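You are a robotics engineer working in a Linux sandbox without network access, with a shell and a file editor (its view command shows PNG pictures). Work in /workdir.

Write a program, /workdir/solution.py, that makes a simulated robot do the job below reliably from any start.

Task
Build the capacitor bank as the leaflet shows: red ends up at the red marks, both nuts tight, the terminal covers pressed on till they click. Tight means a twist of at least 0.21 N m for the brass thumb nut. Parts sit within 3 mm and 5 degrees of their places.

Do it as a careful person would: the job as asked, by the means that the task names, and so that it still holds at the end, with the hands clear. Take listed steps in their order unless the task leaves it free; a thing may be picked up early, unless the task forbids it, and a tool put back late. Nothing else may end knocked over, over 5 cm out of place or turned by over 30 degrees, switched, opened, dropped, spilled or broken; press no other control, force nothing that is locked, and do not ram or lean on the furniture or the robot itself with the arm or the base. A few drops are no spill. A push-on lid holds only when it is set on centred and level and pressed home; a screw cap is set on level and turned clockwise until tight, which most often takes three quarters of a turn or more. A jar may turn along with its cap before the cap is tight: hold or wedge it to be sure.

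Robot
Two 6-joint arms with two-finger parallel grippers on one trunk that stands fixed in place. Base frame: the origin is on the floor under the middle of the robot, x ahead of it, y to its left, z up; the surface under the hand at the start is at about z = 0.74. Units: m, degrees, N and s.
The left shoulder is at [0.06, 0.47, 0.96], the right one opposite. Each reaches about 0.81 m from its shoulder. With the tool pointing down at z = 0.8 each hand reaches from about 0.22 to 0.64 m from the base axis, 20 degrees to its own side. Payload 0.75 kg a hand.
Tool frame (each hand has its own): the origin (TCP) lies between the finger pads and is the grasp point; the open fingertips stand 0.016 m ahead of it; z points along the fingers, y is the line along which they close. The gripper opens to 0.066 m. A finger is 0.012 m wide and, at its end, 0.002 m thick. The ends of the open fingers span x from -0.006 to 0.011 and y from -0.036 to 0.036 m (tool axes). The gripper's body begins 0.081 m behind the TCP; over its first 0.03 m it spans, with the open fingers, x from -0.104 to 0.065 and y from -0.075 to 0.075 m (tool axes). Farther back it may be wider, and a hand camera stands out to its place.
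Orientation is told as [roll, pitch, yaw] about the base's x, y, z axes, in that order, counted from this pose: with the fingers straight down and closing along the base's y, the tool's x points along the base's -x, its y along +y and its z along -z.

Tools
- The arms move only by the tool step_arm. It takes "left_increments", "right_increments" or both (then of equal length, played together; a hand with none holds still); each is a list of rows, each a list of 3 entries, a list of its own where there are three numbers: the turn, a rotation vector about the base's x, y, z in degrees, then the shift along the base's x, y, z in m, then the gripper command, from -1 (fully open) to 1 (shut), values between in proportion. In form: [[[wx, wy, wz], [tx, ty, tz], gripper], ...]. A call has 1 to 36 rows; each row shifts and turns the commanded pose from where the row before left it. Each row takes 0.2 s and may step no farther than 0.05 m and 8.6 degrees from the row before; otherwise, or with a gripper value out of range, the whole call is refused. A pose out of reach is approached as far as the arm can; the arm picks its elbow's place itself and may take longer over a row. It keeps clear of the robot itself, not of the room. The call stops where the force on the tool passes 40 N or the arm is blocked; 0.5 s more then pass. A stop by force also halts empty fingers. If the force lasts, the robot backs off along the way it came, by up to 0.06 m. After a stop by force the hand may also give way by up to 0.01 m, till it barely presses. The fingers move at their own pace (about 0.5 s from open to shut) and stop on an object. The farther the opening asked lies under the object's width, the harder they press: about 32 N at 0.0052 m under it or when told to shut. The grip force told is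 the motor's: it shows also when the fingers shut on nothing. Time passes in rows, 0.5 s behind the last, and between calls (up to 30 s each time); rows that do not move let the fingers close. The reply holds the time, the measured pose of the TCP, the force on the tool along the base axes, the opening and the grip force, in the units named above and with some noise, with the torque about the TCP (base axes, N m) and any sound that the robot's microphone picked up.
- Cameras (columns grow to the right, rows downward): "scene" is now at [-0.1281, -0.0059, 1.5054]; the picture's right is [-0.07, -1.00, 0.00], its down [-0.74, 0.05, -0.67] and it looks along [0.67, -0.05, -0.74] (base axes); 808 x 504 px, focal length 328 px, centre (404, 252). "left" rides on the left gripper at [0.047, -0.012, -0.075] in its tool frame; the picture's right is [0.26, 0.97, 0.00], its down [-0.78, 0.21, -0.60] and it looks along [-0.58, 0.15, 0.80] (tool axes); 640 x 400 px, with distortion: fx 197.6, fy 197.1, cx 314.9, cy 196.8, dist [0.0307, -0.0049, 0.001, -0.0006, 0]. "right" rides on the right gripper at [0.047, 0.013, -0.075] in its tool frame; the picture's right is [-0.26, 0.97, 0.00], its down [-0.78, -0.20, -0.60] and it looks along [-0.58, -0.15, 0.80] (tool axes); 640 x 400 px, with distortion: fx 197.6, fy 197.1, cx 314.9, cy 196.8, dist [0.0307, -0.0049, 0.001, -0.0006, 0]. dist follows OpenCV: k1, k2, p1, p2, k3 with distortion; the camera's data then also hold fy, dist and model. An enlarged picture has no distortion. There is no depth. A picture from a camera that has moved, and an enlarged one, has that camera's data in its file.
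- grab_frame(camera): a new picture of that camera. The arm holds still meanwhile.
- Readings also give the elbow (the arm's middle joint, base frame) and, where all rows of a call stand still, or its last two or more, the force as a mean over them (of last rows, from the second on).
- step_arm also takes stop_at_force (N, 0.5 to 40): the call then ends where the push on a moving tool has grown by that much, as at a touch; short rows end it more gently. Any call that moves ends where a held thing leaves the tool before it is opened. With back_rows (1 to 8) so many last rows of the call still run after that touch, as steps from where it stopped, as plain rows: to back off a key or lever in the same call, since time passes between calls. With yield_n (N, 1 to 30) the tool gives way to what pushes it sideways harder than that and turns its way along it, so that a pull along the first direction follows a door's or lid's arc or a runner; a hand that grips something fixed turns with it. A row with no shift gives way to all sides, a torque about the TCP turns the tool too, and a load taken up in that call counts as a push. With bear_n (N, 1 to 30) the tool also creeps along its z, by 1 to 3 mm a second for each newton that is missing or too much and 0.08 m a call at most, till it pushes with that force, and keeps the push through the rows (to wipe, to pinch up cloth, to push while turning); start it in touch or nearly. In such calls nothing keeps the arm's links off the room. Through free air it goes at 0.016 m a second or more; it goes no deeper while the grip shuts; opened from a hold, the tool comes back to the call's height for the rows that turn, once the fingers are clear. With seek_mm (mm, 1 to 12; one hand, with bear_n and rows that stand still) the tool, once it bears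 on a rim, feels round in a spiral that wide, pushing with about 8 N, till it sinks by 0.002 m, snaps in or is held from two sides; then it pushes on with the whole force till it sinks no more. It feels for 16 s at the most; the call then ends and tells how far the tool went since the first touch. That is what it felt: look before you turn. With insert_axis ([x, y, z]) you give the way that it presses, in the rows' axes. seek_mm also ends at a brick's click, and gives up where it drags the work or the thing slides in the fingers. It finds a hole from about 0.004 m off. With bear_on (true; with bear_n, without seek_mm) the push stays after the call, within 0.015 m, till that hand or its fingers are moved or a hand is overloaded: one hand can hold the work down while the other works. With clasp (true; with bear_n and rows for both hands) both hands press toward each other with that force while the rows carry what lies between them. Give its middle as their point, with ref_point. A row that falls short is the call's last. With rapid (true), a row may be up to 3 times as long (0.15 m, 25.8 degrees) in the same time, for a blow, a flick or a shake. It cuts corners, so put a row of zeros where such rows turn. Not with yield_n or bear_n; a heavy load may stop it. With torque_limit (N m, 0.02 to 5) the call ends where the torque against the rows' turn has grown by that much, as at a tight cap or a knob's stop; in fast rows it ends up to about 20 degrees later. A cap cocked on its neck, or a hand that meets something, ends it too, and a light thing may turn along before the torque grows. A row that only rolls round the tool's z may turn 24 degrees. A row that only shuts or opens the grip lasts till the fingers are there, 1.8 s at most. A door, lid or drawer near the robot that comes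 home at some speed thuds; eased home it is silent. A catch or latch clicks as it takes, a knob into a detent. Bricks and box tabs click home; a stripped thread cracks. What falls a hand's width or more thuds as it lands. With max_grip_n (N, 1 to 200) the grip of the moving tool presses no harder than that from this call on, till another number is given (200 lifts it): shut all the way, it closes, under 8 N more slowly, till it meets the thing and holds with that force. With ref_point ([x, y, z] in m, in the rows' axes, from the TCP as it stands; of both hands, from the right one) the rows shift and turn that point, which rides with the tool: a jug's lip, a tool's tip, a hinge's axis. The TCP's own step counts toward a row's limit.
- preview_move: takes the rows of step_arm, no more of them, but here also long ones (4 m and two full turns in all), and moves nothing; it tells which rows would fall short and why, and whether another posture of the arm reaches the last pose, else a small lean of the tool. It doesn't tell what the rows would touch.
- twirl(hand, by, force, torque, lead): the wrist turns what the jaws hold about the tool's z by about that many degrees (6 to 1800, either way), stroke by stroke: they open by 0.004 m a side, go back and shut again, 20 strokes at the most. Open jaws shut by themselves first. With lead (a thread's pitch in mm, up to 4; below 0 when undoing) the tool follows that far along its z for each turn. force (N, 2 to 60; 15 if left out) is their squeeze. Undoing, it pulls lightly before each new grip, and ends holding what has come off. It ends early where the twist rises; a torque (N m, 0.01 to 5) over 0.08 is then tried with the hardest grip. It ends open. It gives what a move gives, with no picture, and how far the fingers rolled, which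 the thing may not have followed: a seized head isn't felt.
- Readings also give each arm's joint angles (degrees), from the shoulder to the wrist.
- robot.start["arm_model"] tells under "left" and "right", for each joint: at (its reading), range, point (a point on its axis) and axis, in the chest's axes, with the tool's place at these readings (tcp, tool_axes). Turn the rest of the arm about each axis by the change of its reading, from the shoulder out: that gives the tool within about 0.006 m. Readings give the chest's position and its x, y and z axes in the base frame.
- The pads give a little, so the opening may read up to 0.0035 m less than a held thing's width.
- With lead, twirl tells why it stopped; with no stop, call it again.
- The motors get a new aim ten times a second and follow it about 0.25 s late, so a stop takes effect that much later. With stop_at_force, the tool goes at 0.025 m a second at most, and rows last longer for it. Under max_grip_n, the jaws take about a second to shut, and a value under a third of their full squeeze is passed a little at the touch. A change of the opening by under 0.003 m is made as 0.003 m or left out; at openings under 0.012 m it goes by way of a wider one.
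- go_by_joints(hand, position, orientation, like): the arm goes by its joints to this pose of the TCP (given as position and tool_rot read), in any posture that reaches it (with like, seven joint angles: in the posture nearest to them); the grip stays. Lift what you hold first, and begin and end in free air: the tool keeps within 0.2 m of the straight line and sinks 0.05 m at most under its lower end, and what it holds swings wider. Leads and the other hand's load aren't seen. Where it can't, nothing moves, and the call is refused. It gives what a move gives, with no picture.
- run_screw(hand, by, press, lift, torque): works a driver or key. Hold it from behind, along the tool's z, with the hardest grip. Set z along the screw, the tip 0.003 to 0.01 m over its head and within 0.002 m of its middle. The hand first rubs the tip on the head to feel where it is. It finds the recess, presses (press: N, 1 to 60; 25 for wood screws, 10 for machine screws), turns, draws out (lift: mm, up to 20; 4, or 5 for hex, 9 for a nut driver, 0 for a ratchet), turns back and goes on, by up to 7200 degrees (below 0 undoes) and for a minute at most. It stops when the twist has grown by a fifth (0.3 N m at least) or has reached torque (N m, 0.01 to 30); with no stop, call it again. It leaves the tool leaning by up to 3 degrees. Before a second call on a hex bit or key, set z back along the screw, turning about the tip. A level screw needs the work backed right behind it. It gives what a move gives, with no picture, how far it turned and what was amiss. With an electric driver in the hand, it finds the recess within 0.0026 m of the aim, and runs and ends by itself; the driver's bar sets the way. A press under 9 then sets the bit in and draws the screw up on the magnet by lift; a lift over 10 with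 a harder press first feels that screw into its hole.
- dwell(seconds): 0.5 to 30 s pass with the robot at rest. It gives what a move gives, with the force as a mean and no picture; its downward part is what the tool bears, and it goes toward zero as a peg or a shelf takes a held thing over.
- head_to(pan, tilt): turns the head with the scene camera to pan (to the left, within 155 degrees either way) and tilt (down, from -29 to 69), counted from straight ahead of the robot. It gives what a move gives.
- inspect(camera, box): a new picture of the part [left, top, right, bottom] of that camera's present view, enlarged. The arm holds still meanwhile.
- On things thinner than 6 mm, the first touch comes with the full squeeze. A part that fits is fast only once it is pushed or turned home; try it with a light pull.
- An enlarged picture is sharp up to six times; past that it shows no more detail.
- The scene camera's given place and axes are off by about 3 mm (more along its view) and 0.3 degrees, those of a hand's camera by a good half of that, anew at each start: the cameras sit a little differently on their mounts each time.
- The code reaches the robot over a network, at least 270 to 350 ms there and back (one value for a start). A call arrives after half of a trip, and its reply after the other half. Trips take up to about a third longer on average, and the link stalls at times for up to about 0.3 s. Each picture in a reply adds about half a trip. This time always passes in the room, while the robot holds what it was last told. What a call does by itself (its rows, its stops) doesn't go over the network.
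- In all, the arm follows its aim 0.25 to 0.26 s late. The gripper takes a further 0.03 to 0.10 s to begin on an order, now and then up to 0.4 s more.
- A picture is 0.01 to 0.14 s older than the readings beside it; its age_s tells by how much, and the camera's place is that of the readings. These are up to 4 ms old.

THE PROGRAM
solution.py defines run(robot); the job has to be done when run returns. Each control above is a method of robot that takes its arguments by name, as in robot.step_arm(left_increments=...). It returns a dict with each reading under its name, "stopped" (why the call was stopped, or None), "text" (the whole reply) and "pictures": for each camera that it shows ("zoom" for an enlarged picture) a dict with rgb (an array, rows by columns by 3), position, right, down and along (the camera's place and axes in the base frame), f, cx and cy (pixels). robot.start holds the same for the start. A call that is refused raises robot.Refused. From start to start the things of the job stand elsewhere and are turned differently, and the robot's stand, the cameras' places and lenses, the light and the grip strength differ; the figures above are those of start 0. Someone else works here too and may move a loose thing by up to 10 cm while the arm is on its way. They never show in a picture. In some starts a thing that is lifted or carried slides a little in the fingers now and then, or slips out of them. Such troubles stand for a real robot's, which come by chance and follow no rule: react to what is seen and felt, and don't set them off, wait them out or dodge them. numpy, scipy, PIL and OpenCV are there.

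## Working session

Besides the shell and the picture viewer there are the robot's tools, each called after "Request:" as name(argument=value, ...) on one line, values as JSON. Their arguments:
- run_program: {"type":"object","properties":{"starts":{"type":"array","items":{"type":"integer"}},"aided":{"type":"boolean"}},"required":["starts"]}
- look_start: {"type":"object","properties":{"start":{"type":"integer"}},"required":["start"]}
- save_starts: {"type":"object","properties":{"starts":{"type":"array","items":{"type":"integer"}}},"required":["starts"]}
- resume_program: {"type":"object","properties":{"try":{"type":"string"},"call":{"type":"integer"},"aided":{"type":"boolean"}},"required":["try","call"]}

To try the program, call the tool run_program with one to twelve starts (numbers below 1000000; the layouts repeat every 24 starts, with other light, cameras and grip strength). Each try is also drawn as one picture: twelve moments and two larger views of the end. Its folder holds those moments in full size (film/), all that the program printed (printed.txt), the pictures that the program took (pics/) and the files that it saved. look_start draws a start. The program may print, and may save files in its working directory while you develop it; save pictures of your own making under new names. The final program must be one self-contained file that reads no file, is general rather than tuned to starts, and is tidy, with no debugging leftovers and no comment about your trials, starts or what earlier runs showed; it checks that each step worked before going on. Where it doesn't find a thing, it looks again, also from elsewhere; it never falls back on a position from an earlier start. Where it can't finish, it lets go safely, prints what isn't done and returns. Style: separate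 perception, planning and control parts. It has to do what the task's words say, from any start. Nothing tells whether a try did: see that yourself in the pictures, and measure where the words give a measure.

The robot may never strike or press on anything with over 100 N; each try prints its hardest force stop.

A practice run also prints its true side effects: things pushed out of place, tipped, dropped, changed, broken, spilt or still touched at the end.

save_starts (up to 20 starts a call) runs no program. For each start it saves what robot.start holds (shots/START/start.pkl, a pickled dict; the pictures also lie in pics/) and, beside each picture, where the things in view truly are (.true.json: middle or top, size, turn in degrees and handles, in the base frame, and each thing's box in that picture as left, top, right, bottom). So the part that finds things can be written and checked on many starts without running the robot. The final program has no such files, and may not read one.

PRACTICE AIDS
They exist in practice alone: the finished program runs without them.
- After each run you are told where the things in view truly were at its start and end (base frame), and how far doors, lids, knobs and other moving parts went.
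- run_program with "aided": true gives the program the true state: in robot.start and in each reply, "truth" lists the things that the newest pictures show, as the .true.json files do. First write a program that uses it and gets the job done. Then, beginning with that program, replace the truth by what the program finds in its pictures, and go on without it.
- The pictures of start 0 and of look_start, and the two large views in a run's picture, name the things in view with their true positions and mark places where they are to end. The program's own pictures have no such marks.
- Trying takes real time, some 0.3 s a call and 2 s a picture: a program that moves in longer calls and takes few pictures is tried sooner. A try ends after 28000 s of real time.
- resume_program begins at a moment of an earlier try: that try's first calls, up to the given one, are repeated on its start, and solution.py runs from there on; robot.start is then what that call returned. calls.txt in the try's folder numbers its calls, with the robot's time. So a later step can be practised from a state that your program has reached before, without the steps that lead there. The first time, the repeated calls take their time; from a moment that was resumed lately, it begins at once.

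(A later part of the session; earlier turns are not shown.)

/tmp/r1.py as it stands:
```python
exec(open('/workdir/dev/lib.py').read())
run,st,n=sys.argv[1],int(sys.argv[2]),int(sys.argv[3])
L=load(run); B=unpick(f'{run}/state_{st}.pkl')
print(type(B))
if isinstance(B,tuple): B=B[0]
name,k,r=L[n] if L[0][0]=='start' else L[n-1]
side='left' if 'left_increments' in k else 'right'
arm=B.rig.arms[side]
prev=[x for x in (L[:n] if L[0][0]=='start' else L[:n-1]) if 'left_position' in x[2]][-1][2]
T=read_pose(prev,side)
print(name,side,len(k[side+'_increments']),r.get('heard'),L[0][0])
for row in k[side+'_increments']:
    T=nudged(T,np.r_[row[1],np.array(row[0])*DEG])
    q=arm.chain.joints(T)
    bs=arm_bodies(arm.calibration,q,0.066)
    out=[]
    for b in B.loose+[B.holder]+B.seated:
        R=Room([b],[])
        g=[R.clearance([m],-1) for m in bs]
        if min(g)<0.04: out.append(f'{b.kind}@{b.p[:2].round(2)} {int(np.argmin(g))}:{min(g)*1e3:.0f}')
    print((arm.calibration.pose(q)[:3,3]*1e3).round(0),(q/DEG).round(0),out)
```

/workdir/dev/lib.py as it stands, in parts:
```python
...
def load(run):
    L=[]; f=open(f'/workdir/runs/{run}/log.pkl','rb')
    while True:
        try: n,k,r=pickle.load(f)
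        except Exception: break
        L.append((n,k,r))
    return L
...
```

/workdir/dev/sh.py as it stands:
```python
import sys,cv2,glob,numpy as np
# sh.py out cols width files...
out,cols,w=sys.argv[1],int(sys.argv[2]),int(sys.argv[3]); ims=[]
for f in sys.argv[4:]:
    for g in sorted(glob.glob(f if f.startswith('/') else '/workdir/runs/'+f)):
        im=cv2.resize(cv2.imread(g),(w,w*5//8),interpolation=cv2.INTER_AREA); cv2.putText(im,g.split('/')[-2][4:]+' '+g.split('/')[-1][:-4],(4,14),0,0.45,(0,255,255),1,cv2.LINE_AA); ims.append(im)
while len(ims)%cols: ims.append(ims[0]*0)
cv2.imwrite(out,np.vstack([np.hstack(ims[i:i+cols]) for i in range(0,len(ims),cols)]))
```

```bash
cd /workdir/dev; sed -i 's/B=B\[0\]/B=B[-1]/' /tmp/r1.py; cat tools.py | head -80; python3 /tmp/r1.py 037_start8 148 177
```

```text
import pickle, json, sys, glob, time
sys.path.insert(0,'/workdir/dev')
from plot import grid, panel
np.set_printoptions(precision=2,suppress=True,linewidth=200)
def load_log(run): return pickle.load(open(f'/workdir/runs/{run}/log.pkl','rb'))
def cam_pose(p): return pose(p['position'],Rotation.from_matrix(np.array([p['right'],p['down'],p['along']]).T).as_matrix())
def read_pose(r,h): return pose(r[h+'_position'],Rotation.from_euler('xyz',r[h+'_tool_rot'],degrees=True).as_matrix()@np.diag([-1.,1,-1]))
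def draw(tr,k=1.0,label='',gamma=0.8,crop=False):
    v=tr.view; im=(255*np.clip(v.rgb,0,1)[:,:,::-1]**gamma).astype(np.uint8); o=np.zeros(2)
    if crop and len(tr.pixels):
        lo=tr.pixels.min(0)-15; hi=tr.pixels.max(0)+15; c=(lo+hi)/2; hw=max((hi-lo)[0],(hi-lo)[1]*1.6)/2; k=320/hw; o=c-[hw,hw/1.6]
    sz=(640,400) if crop else (int(im.shape[1]*k),int(im.shape[0]*k))
    im=cv2.warpAffine(im,np.array([[k,0,-o[0]*k],[0,k,-o[1]*k]]),sz,flags=cv2.INTER_CUBIC)
    off,sure=tr.match(2.5)
    for p,n,a,s in zip(tr.pixels,tr.normal,off,sure):
        c=(0,255,0) if s>0.2 and abs(a)<1.2 else (255,0,255); q=(p-o)*k; t=n[::-1]*(1,-1)*1.5
        cv2.line(im,tuple(np.round((q-t)*8).astype(int)),tuple(np.round((q+t)*8).astype(int)),c,1,cv2.LINE_AA,3)
    cv2.putText(im,label,(5,im.shape[0]-8),0,0.55,(0,255,255),1,cv2.LINE_AA)
    return im
def truth(start):
    T={}
    for c in ['scene','left','right']:
        for x in json.load(open(f'/workdir/shots/{start}/pics/000_{c}.true.json'))['things']: T[(x['name'],tuple(x['centre']))]=x
    return list(T.values())
<class 'tuple'>
step_arm left 21 thud start
[371. 127. 901.] [ -26.   34.  121. -111.   77.   52.] ['cell@[0.47 0.23] 0:-11', 'cell@[0.4  0.16] 2:6']
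[369. 126. 930.] [ -26.   29.  122. -110.   76.   48.] ['cell@[0.47 0.23] 0:1', 'cell@[0.4  0.16] 2:25']
[373. 127. 934.] [ -26.   28.  122. -110.   76.   48.] ['cell@[0.47 0.23] 0:3', 'cell@[0.4  0.16] 2:28']
[361. 144. 963.] [ -23.   23.  122. -100.   77.   45.] ['cell@[0.47 0.23] 0:33']
[348. 165. 984.] [-20.  17. 122. -91.  79.  42.] []
[336. 189. 998.] [-17.  12. 122. -81.  80.  38.] []
[ 325.  214. 1008.] [-14.   6. 122. -72.  81.  35.] []
[ 316.  240. 1014.] [-12.   1. 121. -64.  82.  32.] []
[ 308.  267. 1018.] [-10.  -3. 121. -56.  83.  29.] []
[ 301.  294. 1021.] [ -7.  -8. 121. -48.  84.  26.] []
[ 295.  321. 1024.] [ -5. -12. 121. -41.  85.  23.] []
[ 289.  348. 1027.] [ -3. -16. 121. -34.  86.  21.] []
[ 283.  375. 1032.] [ -1. -20. 121. -28.  87.  18.] []
[ 276.  402. 1037.] [  0. -24. 121. -21.  88.  15.] []
[ 268.  428. 1044.] [  2. -27. 121. -15.  89.  13.] []
[ 259.  453. 1051.] [  4. -31. 121.  -9.  90.  10.] []
[ 249.  477. 1060.] [  5. -34. 121.  -4.  91.   8.] []
[ 243.  490. 1066.] [  6. -36. 121.  -1.  92.   7.] []
[ 239.  496. 1069.] [  7. -37. 121.   1.  92.   6.] []
[ 237.  500. 1070.] [  7. -38. 121.   2.  92.   6.] []
[ 237.  500. 1070.] [  7. -38. 121.   2.  92.   6.] []
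```

```bash
cd /workdir/dev; ./ln 037_start4 352 392 190; ls ../runs/037_start4/state*; ls ../runs/037_start4/film
```

```text
[352] bearings right 0.89 242 [0 0.2 -0.3 -0.1 0 0]
[353] sight right cell 0.83 358 [0 0 0 0 0 0]
[353] held at [0.3 0.8 0.1 -0.2 -0.5 0.1] landing [-1.08 -1.12 0]
[357] tracked 1.7 [0.96 423.18] [0.1 0 0 0 0 0] [420.19 -75.27 754.02]
[358] bearings right 0.82 458 [-0.1 0.2 -0.1 -0.2 0 -0.1]
[359] sight right cell 0.86 377 [0.2 -0.2 -0.2 -0.1 -0.1 0.3]
[359] seated at [0.64 0.31 -0.18] 0.3
[359] ===== cell 4 t=577 real=630
[359] take 5.082046276994306 left [0.28 0.09 0.76]
[360] travel right 1 [-2.9 -1.2 -0.3 -0.2 0.1 -0.1] q [-38.17 -25.12 111.02 3.59 94.91 -38.53]
[361] travel left 1 [-0.5 1.8 -0.9 0 0.3 0.4] q [-59.97 27.59 96.98 2.06 56.94 10.2]
[362] bearings left 0.92 321 [-0.8 0.2 -0.7 -0.1 -0.3 0]
[363] sight left cell 0.88 324 [-0.2 0.2 1.1 0 0 0.2]
[364] down 0.018 [-0.1 -0.6 0.7 0.2 0.5 0]
[365] sight left cell 0.85 316 [-0.2 -0.1 0 0 0 -0.1]
[366] down 0.007 [0.2 -1.3 1 0.2 0.4 0.1]
[367] down 0.002 [0.4 -1.4 -0.1 0.3 0.4 0.1]
[368] down 0 [0.4 0.3 -1.3 0.7 0.4 -0.2]
[369] grasp cell 45.199999999999996 [-2 2.5 4.6] [0.3 0.4 -1.4 0.7 0.4 -0.3]
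[371] sight left cell 0.92 312 [-0.1 -0.5 0.3 0 0 0]
[372] travel left 2 [-1.4 1.7 -4.2 0.9 0.4 0.3] q [-66.62 42.53 73.3 34.93 37.31 -2.34]
[373] travel right 1 [1.6 -1.1 2.1 -0.1 -0.6 -0.1] q [18.99 19.73 124.4 94.11 58.58 -81.83]
[374] sight left cell 0.88 313 [0 0 0 0 0 0.1]
[375] ! step_arm stopped in row 4 (right hand): the force on the tool passed its limit at 40 N 
[376] sight right cell 0.79 340 [0.2 0.5 0.5 0.3 -0.2 -0.4]
[377] ! step_arm stopped in row 8 (right hand): the force on the tool passed its limit at 40 N 
[377] down 0.018 [24.8 -25.5 33 1.1 -4.2 -3.2]
[378] sight right cell 0.84 328 [0.3 0.6 -0.3 0.1 0 0]
[379] ! step_arm stopped in row 6 (right hand): the force on the tool passed its limit at 40 N 
[379] down 0.007 [26.6 -31.4 37.7 1.3 -4.4 -3.7]
[380] ! step_arm stopped in row 6 (right hand): the force on the tool passed its limit at 40 N 
[380] down 0.002 [31.2 -32.2 40.4 2.1 -4.5 -4.5]
[381] ! step_arm stopped in row 6 (right hand): the force on the tool passed its limit at 40 N 
[381] down 0 [32.3 -31.1 38.9 2.1 -4.3 -4.7]
[382] ! step_arm stopped in row 7 (right hand): the force on the tool passed its limit at 40 N 
[382] again [33.3 -28.7 39 2 -4.1 -5.1]
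[383] ! step_arm stopped in row 6 (right hand): the force on the tool passed its limit at 40 N 
[383] again [33.2 -26.5 37.9 2.1 -4.3 -5.1]
[384] ! step_arm stopped in row 7 (right hand): the force on the tool passed its limit at 41 N 
[384] again [31.6 -22.9 29.8 1.9 -4.1 -5.4]
[385] again [6.6 -3.1 17.2 1.2 -1.3 -1]
[386] again [6.2 -1 15.7 1.4 -1.9 -0.9]
[387] again [3.7 0.5 12.8 1.2 -1.4 -0.7]
[388] again [2.9 0.7 12.2 1.1 -1.6 -0.4]
[389] again [1.6 0.6 9.4 1.5 -1.1 -0.2]
[391] TROUBLE the fingers don't come to the cell
[391] ===== trouble t=640 real=711
../runs/037_start4/state_0.pkl
../runs/037_start4/state_130.pkl
../runs/037_start4/state_188.pkl
../runs/037_start4/state_223.pkl
../runs/037_start4/state_274.pkl
../runs/037_start4/state_311.pkl
../runs/037_start4/state_359.pkl
../runs/037_start4/state_391.pkl
../runs/037_start4/state_443.pkl
../runs/037_start4/state_491.pkl
../runs/037_start4/state_543.pkl
../runs/037_start4/state_558.pkl
../runs/037_start4/state_573.pkl
../runs/037_start4/state_588.pkl
../runs/037_start4/state_603.pkl
../runs/037_start4/state_616.pkl
../runs/037_start4/state_62.pkl
00_0s.png
01_62s.png
02_105s.png
03_156s.png
04_216s.png
05_297s.png
06_414s.png
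07_590s.png
08_771s.png
09_905s.png
10_973s.png
11_1026s.png
```

```bash
cd /workdir/dev; python3 /tmp/r1.py 037_start4 359 375;  python3 /tmp/r1.py 037_start4 359 377; python3 - <<'E'
exec(open('/workdir/dev/lib.py').read())
L=load('037_start4')
for n in range(372,392):
    name,k,r=L[n]
    if 'right_force' in r: print(n,name,r['right_position'],r['right_force'],r['right_ft_torque'],r['right_elbow'],r['left_force'])
E
python3 sh.py /tmp/b.jpg 2 700 '037_start4/o0374*' '037_start4/o0376*' '037_start4/o0378*' '037_start4/film/07*'
```

```text
<class 'tuple'>
step_arm right 7 None start
[ 373. -164.  890.] [ 20.  21. 124.  95.  58. -83.] ['holder@[ 0.42 -0.08] 0:-1']
[ 374. -157.  887.] [ 21.  22. 123.  97.  58. -84.] ['holder@[ 0.42 -0.08] 0:-5']
[ 373. -150.  882.] [ 22.  23. 122.  98.  58. -84.] ['holder@[ 0.42 -0.08] 0:-7']
[ 373. -147.  879.] [ 22.  24. 122.  99.  58. -85.] ['holder@[ 0.42 -0.08] 0:-9']
[ 373. -145.  877.] [ 22.  24. 122.  99.  58. -85.] ['holder@[ 0.42 -0.08] 0:-9']
[ 372. -144.  877.] [ 23.  25. 122.  99.  58. -85.] ['holder@[ 0.42 -0.08] 0:-9']
[ 372. -144.  877.] [ 23.  25. 122.  99.  58. -85.] ['holder@[ 0.42 -0.08] 0:-9']
<class 'tuple'>
step_arm right 8 None start
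[ 379. -160.  891.] [ 20.  21. 123.  98.  58. -84.] ['holder@[ 0.42 -0.08] 0:-3']
[ 379. -153.  888.] [ 21.  22. 123.  99.  58. -84.] ['holder@[ 0.42 -0.08] 0:-6']
[ 378. -147.  884.] [ 22.  23. 122.  99.  57. -84.] ['holder@[ 0.42 -0.08] 0:-6']
[ 376. -141.  881.] [ 23.  24. 122. 100.  57. -85.] ['holder@[ 0.42 -0.08] 0:-6']
[ 375. -135.  877.] [ 24.  25. 121. 101.  57. -85.] ['holder@[ 0.42 -0.08] 0:-3']
[ 374. -129.  873.] [ 25.  26. 121. 102.  57. -86.] ['holder@[ 0.42 -0.08] 0:2']
[ 372. -122.  869.] [ 26.  27. 120. 103.  56. -86.] ['holder@[ 0.42 -0.08] 0:7']
[ 370. -116.  865.] [ 27.  28. 120. 104.  56. -86.] ['link@[ 0.29 -0.23] 0:39', 'holder@[ 0.42 -0.08] 0:11', 'cell@[ 0.42 -0.05] 1:37']
372 step_arm [0.2412, -0.5975, 1.0792] [3.9, -2.6, -0.2] [-0.12, -0.07, -0.04] [0.0009, -0.424, 1.257] [1.8, -2.3, 3.9]
373 step_arm [0.3869, -0.1778, 0.902] [1.4, -2.9, 8.8] [-0.35, -0.07, -0.09] [0.2092, -0.419, 1.222] [0.9, -0.9, 2.8]
375 step_arm [0.3956, -0.1744, 0.9029] [9.3, 5.2, -5.3] [-0.13, -0.03, -0.19] [0.212, -0.417, 1.2201] [-0.9, 2.9, -0.7]
377 step_arm [0.4089, -0.1539, 0.9025] [7.0, 4.0, -3.4] [-0.21, -0.01, -0.26] [0.2191, -0.406, 1.213] [0.6, -1.9, -0.1]
379 step_arm [0.4111, -0.1494, 0.9024] [1.2, -0.9, 1.5] [-0.47, -0.1, -0.27] [0.2201, -0.4029, 1.2122] [1.5, -3.8, 0.2]
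380 step_arm [0.4158, -0.1459, 0.9031] [2.8, 0.3, -1.5] [0.21, 0.02, 0.01] [0.2219, -0.4012, 1.2099] [2.5, -5.2, -0.1]
381 step_arm [0.417, -0.143, 0.9007] [7.4, 5.1, -4.7] [0.24, 0.04, 0.02] [0.224, -0.399, 1.208] [3.1, -6.6, 1.0]
382 step_arm [0.418, -0.1407, 0.9008] [4.7, 1.8, -2.1] [-0.01, 0.05, -0.17] [0.2239, -0.3981, 1.208] [3.2, -7.9, 0.1]
383 step_arm [0.418, -0.1385, 0.8996] [3.9, 3.4, -2.7] [0.29, 0.01, 0.09] [0.2249, -0.397, 1.2069] [3.4, -7.8, 1.2]
384 step_arm [0.4166, -0.135, 0.8913] [3.8, 4.0, -8.4] [0.16, 0.02, 0.0] [0.2281, -0.3921, 1.2041] [2.9, -8.4, 1.0]
385 step_arm [0.392, -0.114, 0.8787] [-8.3, -7.7, 5.4] [-0.3, -0.11, -0.14] [0.23, -0.379, 1.197] [1.3, -4.8, -0.9]
386 step_arm [0.3917, -0.1119, 0.8772] [-2.5, -4.3, 4.5] [-0.1, -0.02, -0.01] [0.2311, -0.3769, 1.1959] [1.4, -4.4, -0.5]
387 step_arm [0.3893, -0.1103, 0.8742] [-0.1, -1.7, 4.7] [-0.31, -0.1, -0.13] [0.2319, -0.3761, 1.195] [0.7, -4.0, -1.0]
388 step_arm [0.3885, -0.1101, 0.8736] [1.3, -0.2, 4.8] [-0.34, -0.06, -0.31] [0.2322, -0.375, 1.195] [1.1, -2.6, 0.2]
389 step_arm [0.3873, -0.1101, 0.8708] [-3.5, -2.0, 5.7] [-0.43, -0.11, -0.14] [0.2339, -0.3749, 1.1931] [1.6, -2.4, -0.3]
390 step_arm [0.3873, -0.1102, 0.8706] [-2.3, -0.7, 5.6] [-0.4, -0.09, -0.14] [0.2339, -0.3749, 1.1931] [0.1, -2.8, -0.2]
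391 step_arm [0.3919, -0.166, 0.9067] [10.4, 6.5, -8.7] [-0.29, -0.08, -0.31] [0.216, -0.4129, 1.2171] [1.2, -1.9, -0.3]
```

View /tmp/b.jpg

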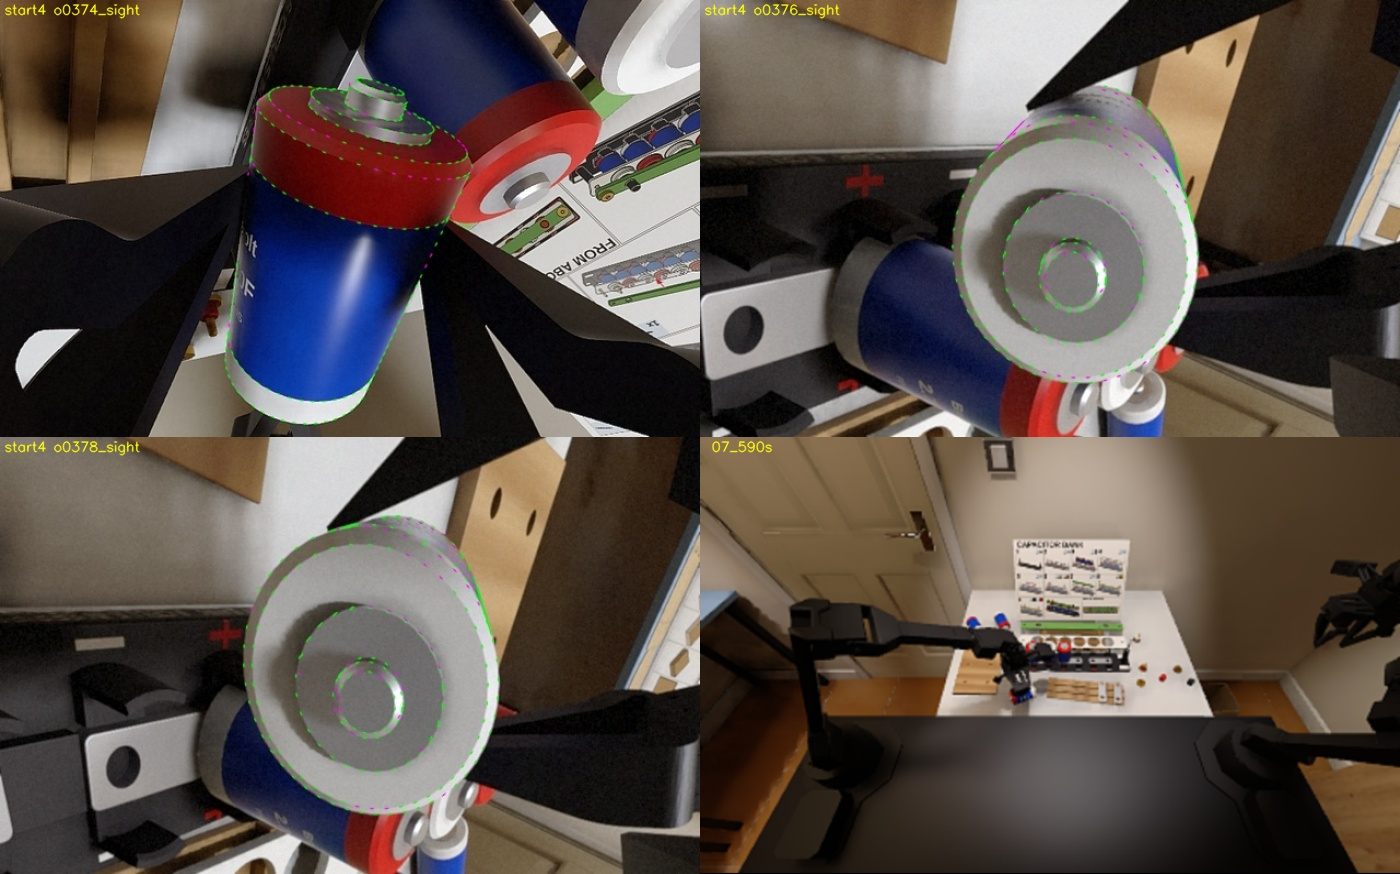

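```bash
cd /workdir/runs; grep -h "^\[[0-9]*\] ! " 03[0-9]_*/notes.txt | sed 's/^\[[0-9]*\] //; s/row [0-9]*/row N/' | sort | uniq -c | sort -rn | head -20; grep "^\[[0-9]*\] ! .*stopped" 03[4-9]_*/notes.txt | cut -c1-150 | head -40; cd ../dev;  ./ln 037_start23 728 800 170 | grep -v "line\|tracked\|still"
```

```text
[728] sight right nut 0.95 124 [0.3 0.1 -0.5 -0.3 0.2 0]
[728] seated at [-0.26 0 7.67] 0.3
[728] ===== nut 2 t=1170 real=1489
[728] take 3.709756092532364 right [0.39 -0.35 0.74]
[729] travel right 3 [1.4 0.4 -0.5 -0.2 -0.4 0.3] q [0.17 26.49 114.56 41.42 58.56 -133.75]
[730] bearings right 0.85 177 [0.5 -1.1 0.5 0.1 -0.1 0.3]
[731] sight right nut 0.99 129 [0.5 -0.7 0.3 -0.1 -0.2 0.7]
[732] down 0.018 [-1.3 -0.2 -0.1 0 0.1 0.2]
[733] sight right nut 0.98 130 [-0.1 -0.3 0.1 0 0 0]
[734] down 0.007 [0.7 0 0.4 -0.1 -0.3 -0.3]
[735] down 0.002 [-0.8 0.1 -1 -0.2 -0.3 -0.2]
[736] down 0 [0.6 -0.4 0.7 -0.3 -0.5 -0.4]
[737] again [0.8 -0.2 0.8 -0.1 -0.7 0.1]
[738] again [-0.9 -0.5 1.1 -0.3 -0.1 -0.1]
[739] again [0.1 0.8 1.3 -0.3 -0.3 -0.3]
[740] again [-0.2 0.4 0.8 -0.6 -0.2 -0.2]
[741] grasp nut 26.1 [-3 -1.9 0.1] [0 0.4 0.9 -0.6 -0.3 -0.2]
[742] ! step_arm stopped in row 8 (right hand): the held thing left the tool
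[742] TROUBLE the nut isn't in the hand
[742] ===== trouble t=1201 real=1515
[747] travel right 1 [0.2 -0.2 1.4 0 -0.3 0.3] q [-36.17 -25.11 110.87 1.8 94.98 -34.63]
[749] travel left 1 [1.2 -0.2 1.7 0 -0.2 0.2] q [8.56 -33.55 115.98 0.66 97.1 5.65]
[757] nut [0.79] 1 [0.4 -0.4 0.74]
[757] take 3.328919719267229 right [0.4 -0.4 0.74]
[758] travel right 1 [-1.1 1 1 0.1 0 -0.1] q [1.94 16.89 123.51 25.17 39.67 -94.39]
[759] bearings right 0.79 345 [0.2 -1.6 0.1 -0.1 0.1 0.1]
[760] sight right nut 0.60 126 [2.3 -5.8 -0.1 0 0 3.2]
[761] down 0.018 [-0.6 0.1 0.5 -0.2 -1.2 -0.2]
[762] sight right nut 0.57 128 [0.1 -1.2 -0.1 0 0 0]
[763] down 0.007 [1.2 1.6 1.6 0 -1.6 -0.3]
[764] down 0.002 [-0.2 0.3 0.2 -0.5 -1.2 -0.3]
[765] down 0 [-1.3 0.4 -0.7 0.1 -0.9 0]
[766] again [-0.3 0.4 -0.6 0.1 -1.2 -0.6]
[767] grasp nut 26.200000000000003 [-5.9 -1 0.1] [-0.1 0.3 -0.5 0 -1.1 -0.6]
[769] sight right nut 0.95 104 [0.3 3.7 -3.1 0.4 -0.5 0]
[770] travel right 2 [-0.9 -1 -1.6 -0.5 0.3 -0.1] q [51.44 39.97 61.53 2.43 65.48 -7.5]
[771] bearings right 0.84 283 [-1.1 0.4 0.6 0 -0.2 0.1]
[772] sight right nut 0.92 104 [-0.2 -0.2 0.2 -0.3 0.1 0]
[773] bring 0.012 [-0.2 -0.1 0.3]
[774] bearings right 0.80 284 [-0.5 0 0 0.1 -0.2 0]
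[775] sight right nut 0.88 104 [0 -0.1 0.1 0 0.1 0]
[776] bring 0.005 [-0.7 0.1 -0.4]
[776] aim [0 0 0]
[778] sink 3.0 [0 0] [1 -0.7 -1.7 -0.6 -0.4 -0.1]
[779] sink 3.0 [0 0] [0 -0.6 -2 -0.7 -0.2 0.2]
[781] bearings right 0.86 271 [0.1 -0.1 -0.3 0.1 0 0.1]
[782] sight right nut 0.85 100 [0.2 0.2 -0.2 0.4 -0.2 0]
[782] held at [0.1 -0.7 -2.4 -0.4 -0.4 0.3] landing [0.99 -0.67 0]
[787] bearings right 0.78 342 [0.1 0.2 0.6 -0.2 0 0]
[788] sight right nut 0.80 129 [1 1 -2.3 0.4 -0.1 0]
[788] seated at [-0.06 -0.3 -2.51] 0.6
[788] take 1.5910001370615707 left [0.42 0 0.85]
[789] travel right 1 [1.2 2.7 0.8 -0.1 -0.4 0.5] q [-35.2 -25.33 111.24 1.89 94.88 -33.86]
[790] travel left 1 [0 0.5 1.4 -0.1 0 -0.1] q [-52.58 40.64 56.2 -1.56 68.23 5.24]
[791] bearings left 0.90 362 [-0.6 1.3 1.5 0 -0.4 0.1]
[792] sight left nut 0.57 129 [-0.8 2.3 -0.1 0 -0.1 -1.2]
[793] down 0.018 [-0.8 1.3 -1.8 0.1 -0.2 0]
[794] sight left nut 0.39 126 [-0.4 0.9 0 0 0 -0.1]
[794] TROUBLE the nut isn't where it was
[794] ===== trouble t=1286 real=1617
[799] travel right 1 [-0.2 -0.9 -0.1 -0.1 0.3 0.4] q [-35.8 -24.78 110.99 1.48 95.17 -34.38]
```

```bash
cd /workdir/runs; grep -h " ! " 0[23][0-9]_*/notes.txt | sed 's/^.* ! //; s/row [0-9]*/row N/' | sort | uniq -c | sort -rn | head -20; grep -B3 " ! .*held thing" 0*/notes.txt | cut -c1-150 | grep -v "^--" | head -70; for d in 03[0-9]_*; do echo -n "$d:$(tail -1 $d/calls.txt | cut -d' ' -f1) "; done
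```

```text
     23 step_arm None ['heard: snap']
      5 step_arm stopped in row N (right hand): the force on the tool passed its limit at 40 N (the readings are from after the stop); the commanded pose is now the measured one ['stopped in row 4 (right hand): the force on the tool passed its limit at 40 N (the readings are from after the stop); the commanded pose is now the measured one']
      4 step_arm stopped in row N (right hand): the force on the tool passed its limit at 40 N (the readings are from after the stop); the commanded pose is now the measured one ['stopped in row 6 (right hand): the force on the tool passed its limit at 40 N (the readings are from after the stop); the commanded pose is now the measured one']
      2 twirl the jaws are shut, and hold nothing ['fingers rolled: 0.0', 'strokes: 0', 'stopped: the jaws are shut, and hold nothing']
      2 step_arm stopped in row N (right hand): the held thing left the tool; the commanded pose is now the measured one ['stopped in row 7 (right hand): the held thing left the tool; the commanded pose is now the measured one']
      2 step_arm stopped in row N (right hand): the force on the tool passed its limit at 40 N (the readings are from after the stop); the commanded pose is now the measured one ['stopped in row 5 (right hand): the force on the tool passed its limit at 40 N (the readings are from after the stop); the commanded pose is now the measured one']
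      2 step_arm stopped in row N (right hand): the force on the tool passed its limit at 40 N (the readings are from after the stop); the commanded pose is now the measured one ['stopped in row 3 (right hand): the force on the tool passed its limit at 40 N (the readings are from after the stop); the commanded pose is now the measured one']
      2 step_arm stopped in row N (right hand): the force on the tool passed its limit at 40 N (the readings are from after the stop); the commanded pose is now the measured one ['stopped in row 2 (right hand): the force on the tool passed its limit at 40 N (the readings are from after the stop); the commanded pose is now the measured one']
      2 step_arm stopped in row N (right hand): the force on the tool passed its limit at 40 N (the readings are from after the stop); the commanded pose is now the measured one ['stopped in row 1 (right hand): the force on the tool passed its limit at 40 N (the readings are from after the stop); the commanded pose is now the measured one']
      2 step_arm stopped in row N (left hand): the held thing left the tool; the commanded pose is now the measured one ['stopped in row 7 (left hand): the held thing left the tool; the commanded pose is now the measured one']
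      2 step_arm stopped in row N (left hand): the held thing left the tool; the commanded pose is now the measured one ['stopped in row 4 (left hand): the held thing left the tool; the commanded pose is now the measured one']
      1 twirl the grip shut on nothing ['fingers rolled: 151.0', 'strokes: 4', 'stopped: the grip shut on nothing']
      1 step_arm stopped in row N (right hand): the torque grew by the amount asked; the commanded pose is now the measured one ['stopped in row 12 (right hand): the torque grew by the amount asked; the commanded pose is now the measured one']
      1 step_arm stopped in row N (right hand): the held thing left the tool; the commanded pose is now the measured one ['stopped in row 8 (right hand): the held thing left the tool; the commanded pose is now the measured one']
      1 step_arm stopped in row N (right hand): the held thing left the tool; the commanded pose is now the measured one ['stopped in row 5 (right hand): the held thing left the tool; the commanded pose is now the measured one']
      1 step_arm stopped in row N (right hand): the force on the tool passed its limit at 41 N (the readings are from after the stop); the commanded pose is now the measured one ['stopped in row 7 (right hand): the force on the tool passed its limit at 41 N (the readings are from after the stop); the commanded pose is now the measured one']
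      1 step_arm stopped in row N (right hand): the force on the tool passed its limit at 40 N (the readings are from after the stop); the commanded pose is now the measured one ['stopped in row 9 (right hand): the force on the tool passed its limit at 40 N (the readings are from after the stop); the commanded pose is now the measured one']
      1 step_arm stopped in row N (right hand): the force on the tool passed its limit at 40 N (the readings are from after the stop); the commanded pose is now the measured one ['stopped in row 8 (right hand): the force on the tool passed its limit at 40 N (the readings are from after the stop); the commanded pose is now the measured one']
      1 step_arm stopped in row N (right hand): the force on the tool passed its limit at 40 N (the readings are from after the stop); the commanded pose is now the measured one ['stopped in row 7 (right hand): the force on the tool passed its limit at 40 N (the readings are from after the stop); the commanded pose is now the measured one']
      1 step_arm stopped in row N (left hand): the torque grew by the amount asked; the commanded pose is now the measured one ['stopped in row 13 (left hand): the torque grew by the amount asked; the commanded pose is now the measured one']
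024_start1/notes.txt-[1075] roll q5 -52.5 M [0.06 0.18 0.46] F [ 8.9  9.2 -0.5] open 26.1 tool [ -0.8  11.1   1.1   1.4  -0.4 -97.9]
024_start1/notes.txt-[1076] roll q5 -32.7 M [ 0.23 -0.31  0.48] F [ 1.4  6.6 -0.1] open 25.8 tool [  -1.2   10.1    1.1    1.2   -0.4 -117.7]
024_start1/notes.txt-[1077] roll q5 -11.1 M [ 0.13 -0.5  -0.05] F [ 1.7  6.  -5.8] open 21.5 tool [   1.4    9.     2.     2.    -0.5 -139.4]
024_start1/notes.txt:[1078]   ! step_arm stopped in row 5 (right hand): the held thing left the tool; the commanded pose is now the measured one ['sto
027_start1/notes.txt-[1064] sight left nut 0.92 115 [ 0.  -0.  -0.1 -0.1 -0.2  0. ] sd [0.1 0.  0.1 0.2 0.2 0. ]
027_start1/notes.txt-[1064] HEIGHT nut 2 1.99
027_start1/notes.txt-[1065]   straddle [ 1.   0.9  0.6 -0.1  1.5  0.7]
027_start1/notes.txt:[1067]   ! step_arm stopped in row 11 (left hand): the held thing left the tool; the commanded pose is now the measured one ['sto
028_start1/notes.txt-[1045]   straddle [-0.4 -0.7 -0.6 -0.4 -0.7 -0.2]
028_start1/notes.txt-[1046]   straddle [ 0.1 -0.2 -2.1 -0.3 -0.6 -0.1]
028_start1/notes.txt-[1047]   straddle [-0.3  0.5  2.5 -0.4 -0.6 -0.1]
028_start1/notes.txt:[1049]   ! step_arm stopped in row 4 (left hand): the held thing left the tool; the commanded pose is now the measured one ['stop
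028_start1/notes.txt-[1071]   straddle [ 1.2 -1.2  1.   0.6 -0.4 -0.4]
028_start1/notes.txt-[1072]   straddle [ 0.5 -0.6 -3.   1.  -0.1 -0.4]
028_start1/notes.txt-[1073]   straddle [ 0.4  0.1  1.7  1.  -0.2 -0.4]
028_start1/notes.txt:[1075]   ! step_arm stopped in row 7 (left hand): the held thing left the tool; the commanded pose is now the measured one ['stop
028_start1/notes.txt-[1090]   straddle [ 0.1 -0.8 -0.   0.7  0.1 -0.3]
028_start1/notes.txt-[1091]   straddle [-0.2  1.  -3.5  1.2  0.3 -0.3]
028_start1/notes.txt-[1092]   straddle [ 0.8 -0.2  0.9  0.7 -0.2 -0.3]
028_start1/notes.txt:[1094]   ! step_arm stopped in row 4 (left hand): the held thing left the tool; the commanded pose is now the measured one ['stop
028_start1/notes.txt-[1126]   straddle [ 0.3  0.8 -0.4  0.3  1.   0.3]
028_start1/notes.txt-[1127]   straddle [ 1.4 -1.5  2.9 -0.3  0.7  0.3]
028_start1/notes.txt-[1128]   straddle [-0.5 -0.  -0.8  0.4  1.3  0.3]
028_start1/notes.txt:[1130]   ! step_arm stopped in row 3 (left hand): the held thing left the tool; the commanded pose is now the measured one ['stop
028_start1/notes.txt-[1144]   straddle [ 1.2 -1.6  1.5 -0.9  0.5  0.5]
028_start1/notes.txt-[1145]   straddle [ 1.   0.5 -2.2 -0.3  0.7  0.5]
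028_start1/notes.txt-[1146]   straddle [-0.4 -0.1 -0.8 -0.5  1.1  0.5]
028_start1/notes.txt:[1148]   ! step_arm stopped in row 7 (left hand): the held thing left the tool; the commanded pose is now the measured one ['stop
028_start1/notes.txt-[1162]   straddle [-0.4  0.2 -0.9  0.3  0.7  0.1]
028_start1/notes.txt-[1163]   straddle [-0.   0.3 -2.5  0.3  0.6  0.1]
028_start1/notes.txt-[1164]   straddle [ 0.6  0.3 -0.2  0.1  0.4  0.1]
028_start1/notes.txt:[1166]   ! step_arm stopped in row 6 (left hand): the held thing left the tool; the commanded pose is now the measured one ['stop
028_start1/notes.txt-[1193]   straddle [-1.3 -1.1 -5.3  0.3  1.  -0.7]
028_start1/notes.txt-[1194]   straddle [ 1.2  0.1 -1.8  0.8  0.2 -0.9]
028_start1/notes.txt-[1196]   straddle [ 0.7  0.5  0.5 -0.1 -2.7  1.2]
028_start1/notes.txt:[1198]   ! step_arm stopped in row 7 (right hand): the held thing left the tool; the commanded pose is now the measured one ['sto
031_start1/notes.txt-[1089] HEIGHT nut 2 2.19
031_start1/notes.txt-[1091]   straddle [ 0.3 -1.5 17.6 -0.5 -0.7 -0.1]
031_start1/notes.txt-[1093]   straddle [-1.   0.8 -2.2  0.9  0.6 -0.1]
031_start1/notes.txt:[1095]   ! step_arm stopped in row 12 (left hand): the held thing left the tool; the commanded pose is now the measured one ['sto
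034_start4/notes.txt-[609] sight scene spacer 0.88 389 [-0.6  4.6  0.2  0.  -0.3 -0.2] sd [0.2 0.  0.2 0.1 0.1 0.1]
034_start4/notes.txt-[609] TROUBLE the spacer doesn't go in
034_start4/notes.txt-[609] ===== trouble t=1006 real=1357
034_start4/notes.txt:[612]   ! step_arm stopped in row 7 (right hand): the held thing left the tool; the commanded pose is now the measured one ['stop
037_start23/notes.txt-[739]   again [ 0.1  0.8  1.3 -0.3 -0.3 -0.3]
037_start23/notes.txt-[740]   again [-0.2  0.4  0.8 -0.6 -0.2 -0.2]
037_start23/notes.txt-[741] grasp nut 26.1 [-3.  -1.9  0.1] [ 0.   0.4  0.9 -0.6 -0.3 -0.2]
037_start23/notes.txt:[742]   ! step_arm stopped in row 8 (right hand): the held thing left the tool; the commanded pose is now the measured one ['sto
030_start1:1021 031_start1:1095 032_start1:1243 033_start1:1303 034_start11:1446 034_start2:819 034_start3:1224 034_start4:1320 034_start5:1566 034_start7:1252 035_start10:1393 035_start2:984 035_start20:1259 035_start21:131 035_start8:1335 035_start9:1473 037_start2:1262 037_start20:1298 037_start21:1290 037_start23:876 037_start4:624 037_start8:563 
```

```bash
cd /workdir/dev; python3 sh.py /tmp/b.jpg 3 520 '037_start23/o0733*' '037_start23/o0760*' '037_start23/o0762*' '037_start23/o0769*' '037_start23/o0788*' '037_start23/o0794*'
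```

```text
(no output)
```

View /tmp/b.jpg

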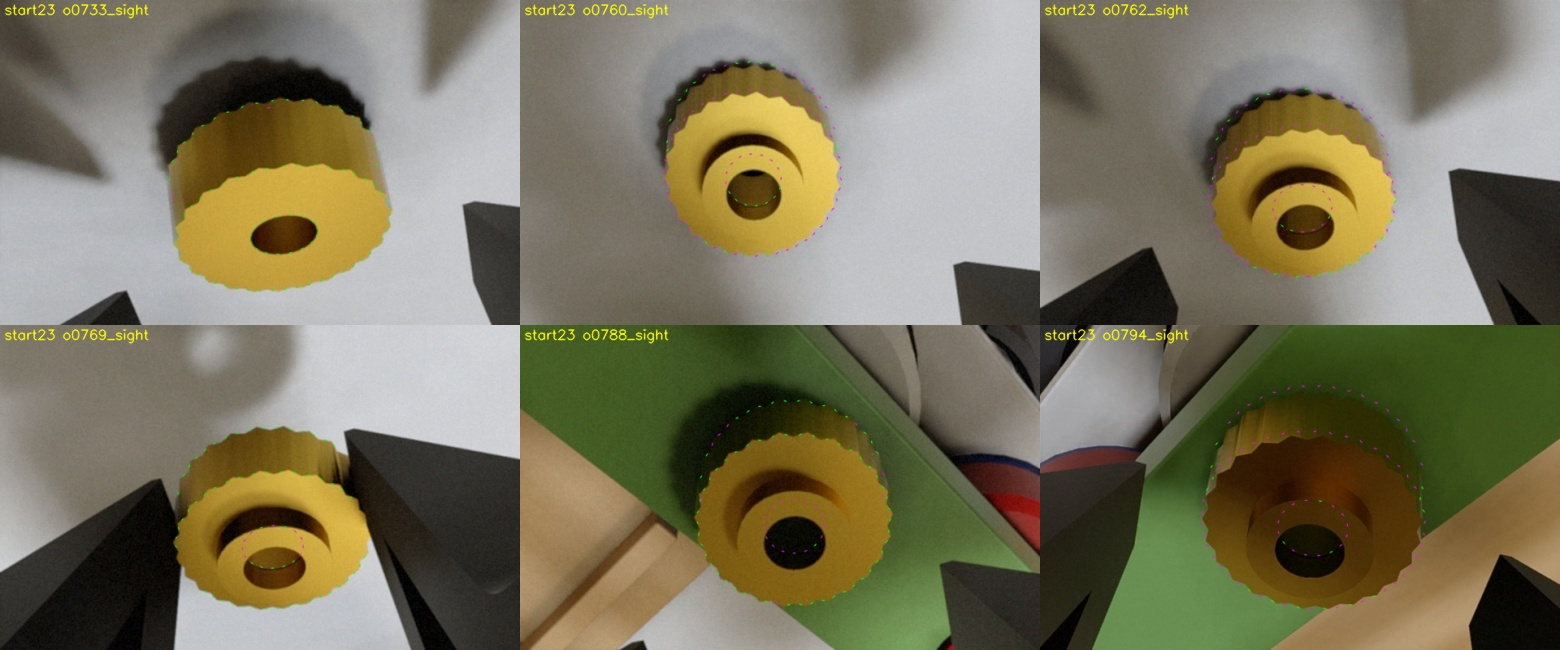

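```bash
cd /workdir/dev; cp -r src src_ctx9; cat src/25_finder.py; sed -n 1,56p src/15_parts.py
```

```text
# ======================================================================================
# Perception: finding the parts on the table
# ======================================================================================

TABLE = 0.74
BENCH = np.array([[0.20, -0.66], [0.78, 0.40]])   # the corners of the stretch of table that is searched
COUNTS = {"holder": 1, "bar": 1, "spacer": 1, "cell": 6, "link": 5, "red terminal": 1, "white terminal": 1, "nut": 2,
          "red cover": 1, "black cover": 1}
ON_SIDE = turn(Y * np.pi / 2)
UPSIDE_DOWN = turn(X * np.pi)


def rest_poses(kind, fallen=False):
    """The ways in which a part may lie over the base's origin: as it was laid out, or after a fall."""
    def ways(height, R=np.eye(3), yaws=(0,)):
        return [pose((0, 0, TABLE + height * MM), turn(Z * yaw * DEG) @ R) for yaw in yaws]

    if kind == "holder":
        return ways(14, yaws=[a + b for a in (0, 180) for b in range(-6, 7, 3)])
    if kind in ("spacer", "bar"):
        heights = (20, -SHAPES[kind].bounds[0][2] / MM)
        return [T for h in heights for T in ways(h, yaws=range(-90, 90, 3))] if fallen else ways(20, yaws=range(-9, 10, 3))
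    if kind == "cell":
        return ways(37, ON_SIDE, range(0, 360, 18)) if fallen else ways(52) + ways(52, UPSIDE_DOWN) + ways(23, ON_SIDE, range(0, 360, 18))
    if kind == "link":
        return ways(2.5 if fallen else 16.5, yaws=range(0, 180, 12))
    if not fallen:
        return ways(0)
    if kind == "nut":
        return ways(13, UPSIDE_DOWN) + ways(13.5, ON_SIDE, range(0, 360, 30))
    if kind.endswith("cover"):
        return ways(20.8, UPSIDE_DOWN) + ways(10, ON_SIDE, range(0, 360, 30))
    return ways(13, turn(Y * 108 * DEG), range(0, 360, 24))


def settled(body):
    """The pose that a body takes when it is let go: laid on the nearest of its ways to rest."""
    rest = max(rest_poses(body.kind) + rest_poses(body.kind, True), key=lambda T: T[:3, 2] @ body.axis - 5 * abs(T[2, 3] - body.p[2]))
    level = unit(body.axis * (1, 1, 0)) * size(rest[:2, 2]) + Z * rest[2, 2]
    return pose((*body.p[:2], rest[2, 3]), swing(body.axis, level) @ body.T[:3, :3])


def lying_slack(body, shift_mm, yaw_deg, height_mm=1.0, tilt_deg=0.3):
    """The slack of a thing that lies on something level."""
    return slack(np.array([shift_mm, shift_mm, height_mm]), np.array([tilt_deg, tilt_deg, yaw_deg]))


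def stitch(wide, tiles):
    """Joins enlarged pictures, given by their boxes, into one, with the brightness of the wide picture."""
    boxes = np.array(list(tiles))
    zoom = round(next(iter(tiles.values()))["f"] / wide["f"])
    left, top = boxes[:, :2].min(0)
    rgb = np.zeros((*(boxes[:, 2:].max(0) - (left, top))[::-1] * zoom, 3), np.float32)
    for (x0, y0, x1, y1), tile in tiles.items():
        model = wide["rgb"][y0:y1, x0:x1]
        small = cv2.resize(tile["rgb"], model.shape[1::-1], interpolation=cv2.INTER_AREA)
        fair = np.maximum(model, small).max(2) < 245
        gain = (model[fair].sum(0) + 1.0) / (small[fair].sum(0) + 1.0)
        rgb[(y0 - top) * zoom:(y1 - top) * zoom, (x0 - left) * zoom:(x1 - left) * zoom] = tile["rgb"] * gain
    return dict(wide, rgb=rgb, f=wide["f"] * zoom, cx=(wide["cx"] - left) * zoom, cy=(wide["cy"] - top) * zoom)


def white_of(view):
    """The colour in which a camera sees the pale table."""
    spots = np.stack(np.meshgrid(*np.linspace(*BENCH, 60).T, [TABLE]), -1).reshape(-1, 3)
    pixels = view.project(spots)
    colours = view.sample(pixels[view.inside(pixels)][None])[0]
    colours = colours[(colours.max(1) < 0.98) & (colours.min(1) > 0.55 * colours.max(1))]
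    white = np.median(colours[colours.sum(1) >= np.median(colours.sum(1))], 0) if len(colours) > 30 else np.ones(3)
    return white / white.max()


def overlap(a, b):
    """Whether two bodies take up the same room."""
    return size(a.p - b.p) < 18 * MM or any(one.shape.distance(carry(inverse(one.T), other.p + 3 * MM * Z)) < 0
                                            for one, other in ((a, b), (b, a)))


def least_mark(kind):
    """The share of its edges that must show for a part to count as found."""
    return 0.7 if kind == "link" else 0.55


def level_grid(half, step):
    steps = np.arange(-half, half + step / 2, step)
    return np.stack(np.meshgrid(steps, steps, [0]), -1).reshape(-1, 3)


class Finder:
    """Searches a view for parts, by the distance of their edges from those in the picture."""

    PATCH, STEP, SHRINK = 0.15, 0.005, 2

    def __init__(self, view):
        self.view = view
        self.maps = edge_distances(view, ((0, 0), view.rgb.shape[1::-1]), np.arange(56), self.SHRINK)

    def misfit(self, points, keys, offsets, reach):
        """How far the edge points, at each offset, lie from like edges in the picture: 0 to 1 at reach."""
        view = self.view
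        local = carry(inverse(view.camera), points).astype(np.float32) \
            + (offsets @ view.camera[:3, :3]).astype(np.float32)[:, None]
        columns, rows = (((local[..., k] / local[..., 2] * view.focal[k] + view.centre[k] + 0.5) / self.SHRINK)
                         .astype(np.int32).clip(0, self.maps.shape[2 - k] - 1) for k in (0, 1))
        return np.minimum(self.maps[keys, rows, columns] / (reach * view.focal[0] / local[0, 0, 2]), 1).mean(1)

    def guesses(self, kind, rests, area, screens):
        """Poses that a kind of part may have within an area, the likeliest first."""
        dice, coarse, fine = np.random.default_rng(0), [], []
        offsets = level_grid(self.PATCH / 2, self.STEP)
        for x, y in itertools.product(*(np.arange(a, b, self.PATCH) + self.PATCH / 2 for a, b in area.T)):
            spots = offsets + (x, y, rests[0][2, 3] + 0.012)
            taken = self.view.hidden(spots, screens) | (spots[:, :2] > area[1]).any(1) \
                | ~self.view.inside(self.view.project(spots))
            for rest in rests:
                body = Body(SHAPES[kind], shifted(rest, (x, y, 0)))
                trace = Trace(self.view, [body])
                if len(trace.rows) < 12 or taken.all():
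                    continue
                trace.keep(dice.choice(len(trace.rows), 64, p=trace.weight / trace.weight.sum()))
                cost = self.misfit(trace.points, trace.keys, offsets, 1.4 * self.STEP) + taken
                for _ in range(6):
                    best = np.argmin(cost)
                    coarse.append((cost[best], shifted(body.T, offsets[best]), trace.points - body.p, trace.keys))
                    cost[np.abs(offsets - offsets[best]).max(1) < 0.015] = 1
        offsets = level_grid(self.STEP, self.STEP / 4)
        for _, T, spokes, keys in sorted(coarse, key=lambda item: item[0])[:400]:
            yaws = [turn(Z * k * min(0.002 / np.abs(spokes).max(), 0.06)) for k in range(-3, 4)]
            cost = np.array([self.misfit(T[:3, 3] + spokes @ R.T, keys, offsets, 0.5 * self.STEP) for R in yaws])
            yaw, best = np.unravel_index(np.argmin(cost), cost.shape)
            fine.append((cost.min(), shifted(turned(T, yaws[yaw], T[:3, 3]), offsets[best])))
        return [T for _, T in sorted(fine, key=lambda item: item[0])]

    def mark(self, body, others):
        """How well the picture bears a body out; a half-hidden one counts for less."""
        share, in_sight = Trace(self.view, [body], others).support()
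        return share * np.interp(in_sight / (Trace(self.view, [body]).weight.sum() + 1e-6), (0, 0.4, 1), (0, 0.8, 1))

    def find(self, kind, count, known, area=BENCH, fallen=False):
        """Up to count parts of a kind, other than the known bodies."""
        long = kind in ("holder", "spacer", "bar")
        tried, pool, sure = [], [], []
        for T in self.guesses(kind, rest_poses(kind, fallen), area, [b for b in known if not len(b.shape.edges)]):
            body = Body(SHAPES[kind], T, kind)
            if sum(size(T[:3, 3] - p) < 0.015 for p in tried) > 2 or any(overlap(body, b) for b in known + sure):
                continue
            tried.append(body.p)
            locate(self.view, [body], body, lying_slack(body, 3, 1.5 if long else 8), known + sure)
            if not any(overlap(body, b) for b in known):
                pool.append(body)
                if self.mark(body, known + sure) > {"cell": 0.68, "link": 0.8}.get(kind, 0.88 if long else 0.75) and not any(overlap(body, b) for b in sure):
                    sure.append(body)
            if len(sure) == count or len(tried) > 12 + 6 * count:
                break
        found = []
        while pool and len(found) < count:
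            marks = [self.mark(body, known + found) for body in pool]
            note(kind, np.sort(marks)[::-1][:3], len(tried), pool[np.argmax(marks)].p)  #DEV
            if max(marks) < least_mark(kind):
                break
            found.append(pool[np.argmax(marks)])
            pool = [body for body in pool if not overlap(body, found[-1])]
        return found
# The holder's frame: origin on its floor, y along the row of cells toward the red end, z up.
SLOTS = [130 - 52 * k for k in range(6)]
POSTS = (184, -184)
POST_TOP = 118


def holder_shape():
    shape = Shape().add_plate(37.2, 204.3, 5, -14, 0, DARK, step=8, crease=NONE, foot=NONE)
    for side in (-1, 1):
        for y in POSTS:
            shape.add_paint(rectangle(25 * side, y, 8.2, 16.2), 0, RED if y > 0 else PALE)
        for y in SLOTS[0::2]:
            long, short = rectangle(33 * side, y, 1.4, 8.2, step=2), rectangle(33 * side, y, 4.5, 1.4, step=1.5)
            shape.add_paint(long[np.abs(long[:, 1] - y) > 2.5], 0, RED)
            shape.add_paint(short[np.abs(short[:, 0] - 33 * side) > 2.5], 0, RED)
        for y in SLOTS[1::2]:
            shape.add_paint(rectangle(33 * side, y, 1.4, 8.2, step=2), 0, PALE)
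        shape.solids += [box((21 * side, 28 * side), (y - 11, y + 11), (0, 15)) for y in SLOTS]
    for y in POSTS:
        shape.add_lathe([(9, 0, DARK), (9, 64, DARK), (4, 64, STEEL), (4, POST_TOP - 1.5, STEEL),
                         (3, POST_TOP, STEEL), (0, POST_TOP, NONE)], y)
    return shape


def cell_shape():
    """Origin in the middle, z toward the red end."""
    return Shape().add_lathe([
        (0, -44.5, STEEL), (4.8, -44.5, STEEL), (6, -43.3, STEEL), (6, -40, STEEL), (13, -40, STEEL), (13, -38, STEEL),
        (21, -38, STEEL), (23, -36, STEEL), (23, -26, BLUE), (23, 26, RED), (23, 36, RED), (21, 38, RED),
        (13, 38, STEEL), (13, 40, STEEL), (6, 40, STEEL), (6, 43.3, STEEL), (4.8, 44.5, STEEL), (0, 44.5, NONE)])


def terminal_shape(tint):
    return Shape().add_lathe([(0, 0, BRASS), (14, 0, BRASS), (14, 4.5, BRASS), (13.5, 5, BRASS), (9, 5, tint),
                              (9, 15.5, tint), (7.4, 17.5, tint), (4, 17.5, BRASS), (4, 31.5, BRASS),
                              (3, 33, BRASS), (0, 33, NONE)], step=2)


def knurl_shape():
    """The nut as it shows from close by, with its 24 teeth."""
    shape, around = Shape(), np.arange(49) * np.pi / 24
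    corners = np.where(np.arange(49) % 2, 13.3, 14)[:, None] * np.c_[np.cos(around), np.sin(around)]
    runs = np.diff(corners, axis=0)
    teeth = np.c_[corners[:-1] + runs / 2, unit(runs[:, ::-1] * (1, -1)), np.linalg.norm(runs, axis=1)]
    bore, hub = circle(0, 0, 4.3, 2, hole=True), circle(0, 0, 8, 2)
    for outline, z, up, tint in ((teeth, 13, 1, BRASS), (teeth, 4, -1, BRASS), (hub, 0, -1, BRASS),
                                 (bore, 13, 1, PLAIN), (bore, 0, -1, PLAIN)):
        shape.add_edge(outline, z, ((0, up), (-1, 0), tint), ((1, 0), (0, -up), tint), PLAIN)
    shape.solids = [Drum(0, 0, 13.3, 4, 13), Drum(0, 0, 8, 0, 4)]
    return shape


def cover_shape(tint):
    return Shape().add_lathe([(0, 0, tint), (10, 0, tint), (10, 17, tint), (8.75, 20.8, tint), (0, 20.8, NONE)], step=2)
```

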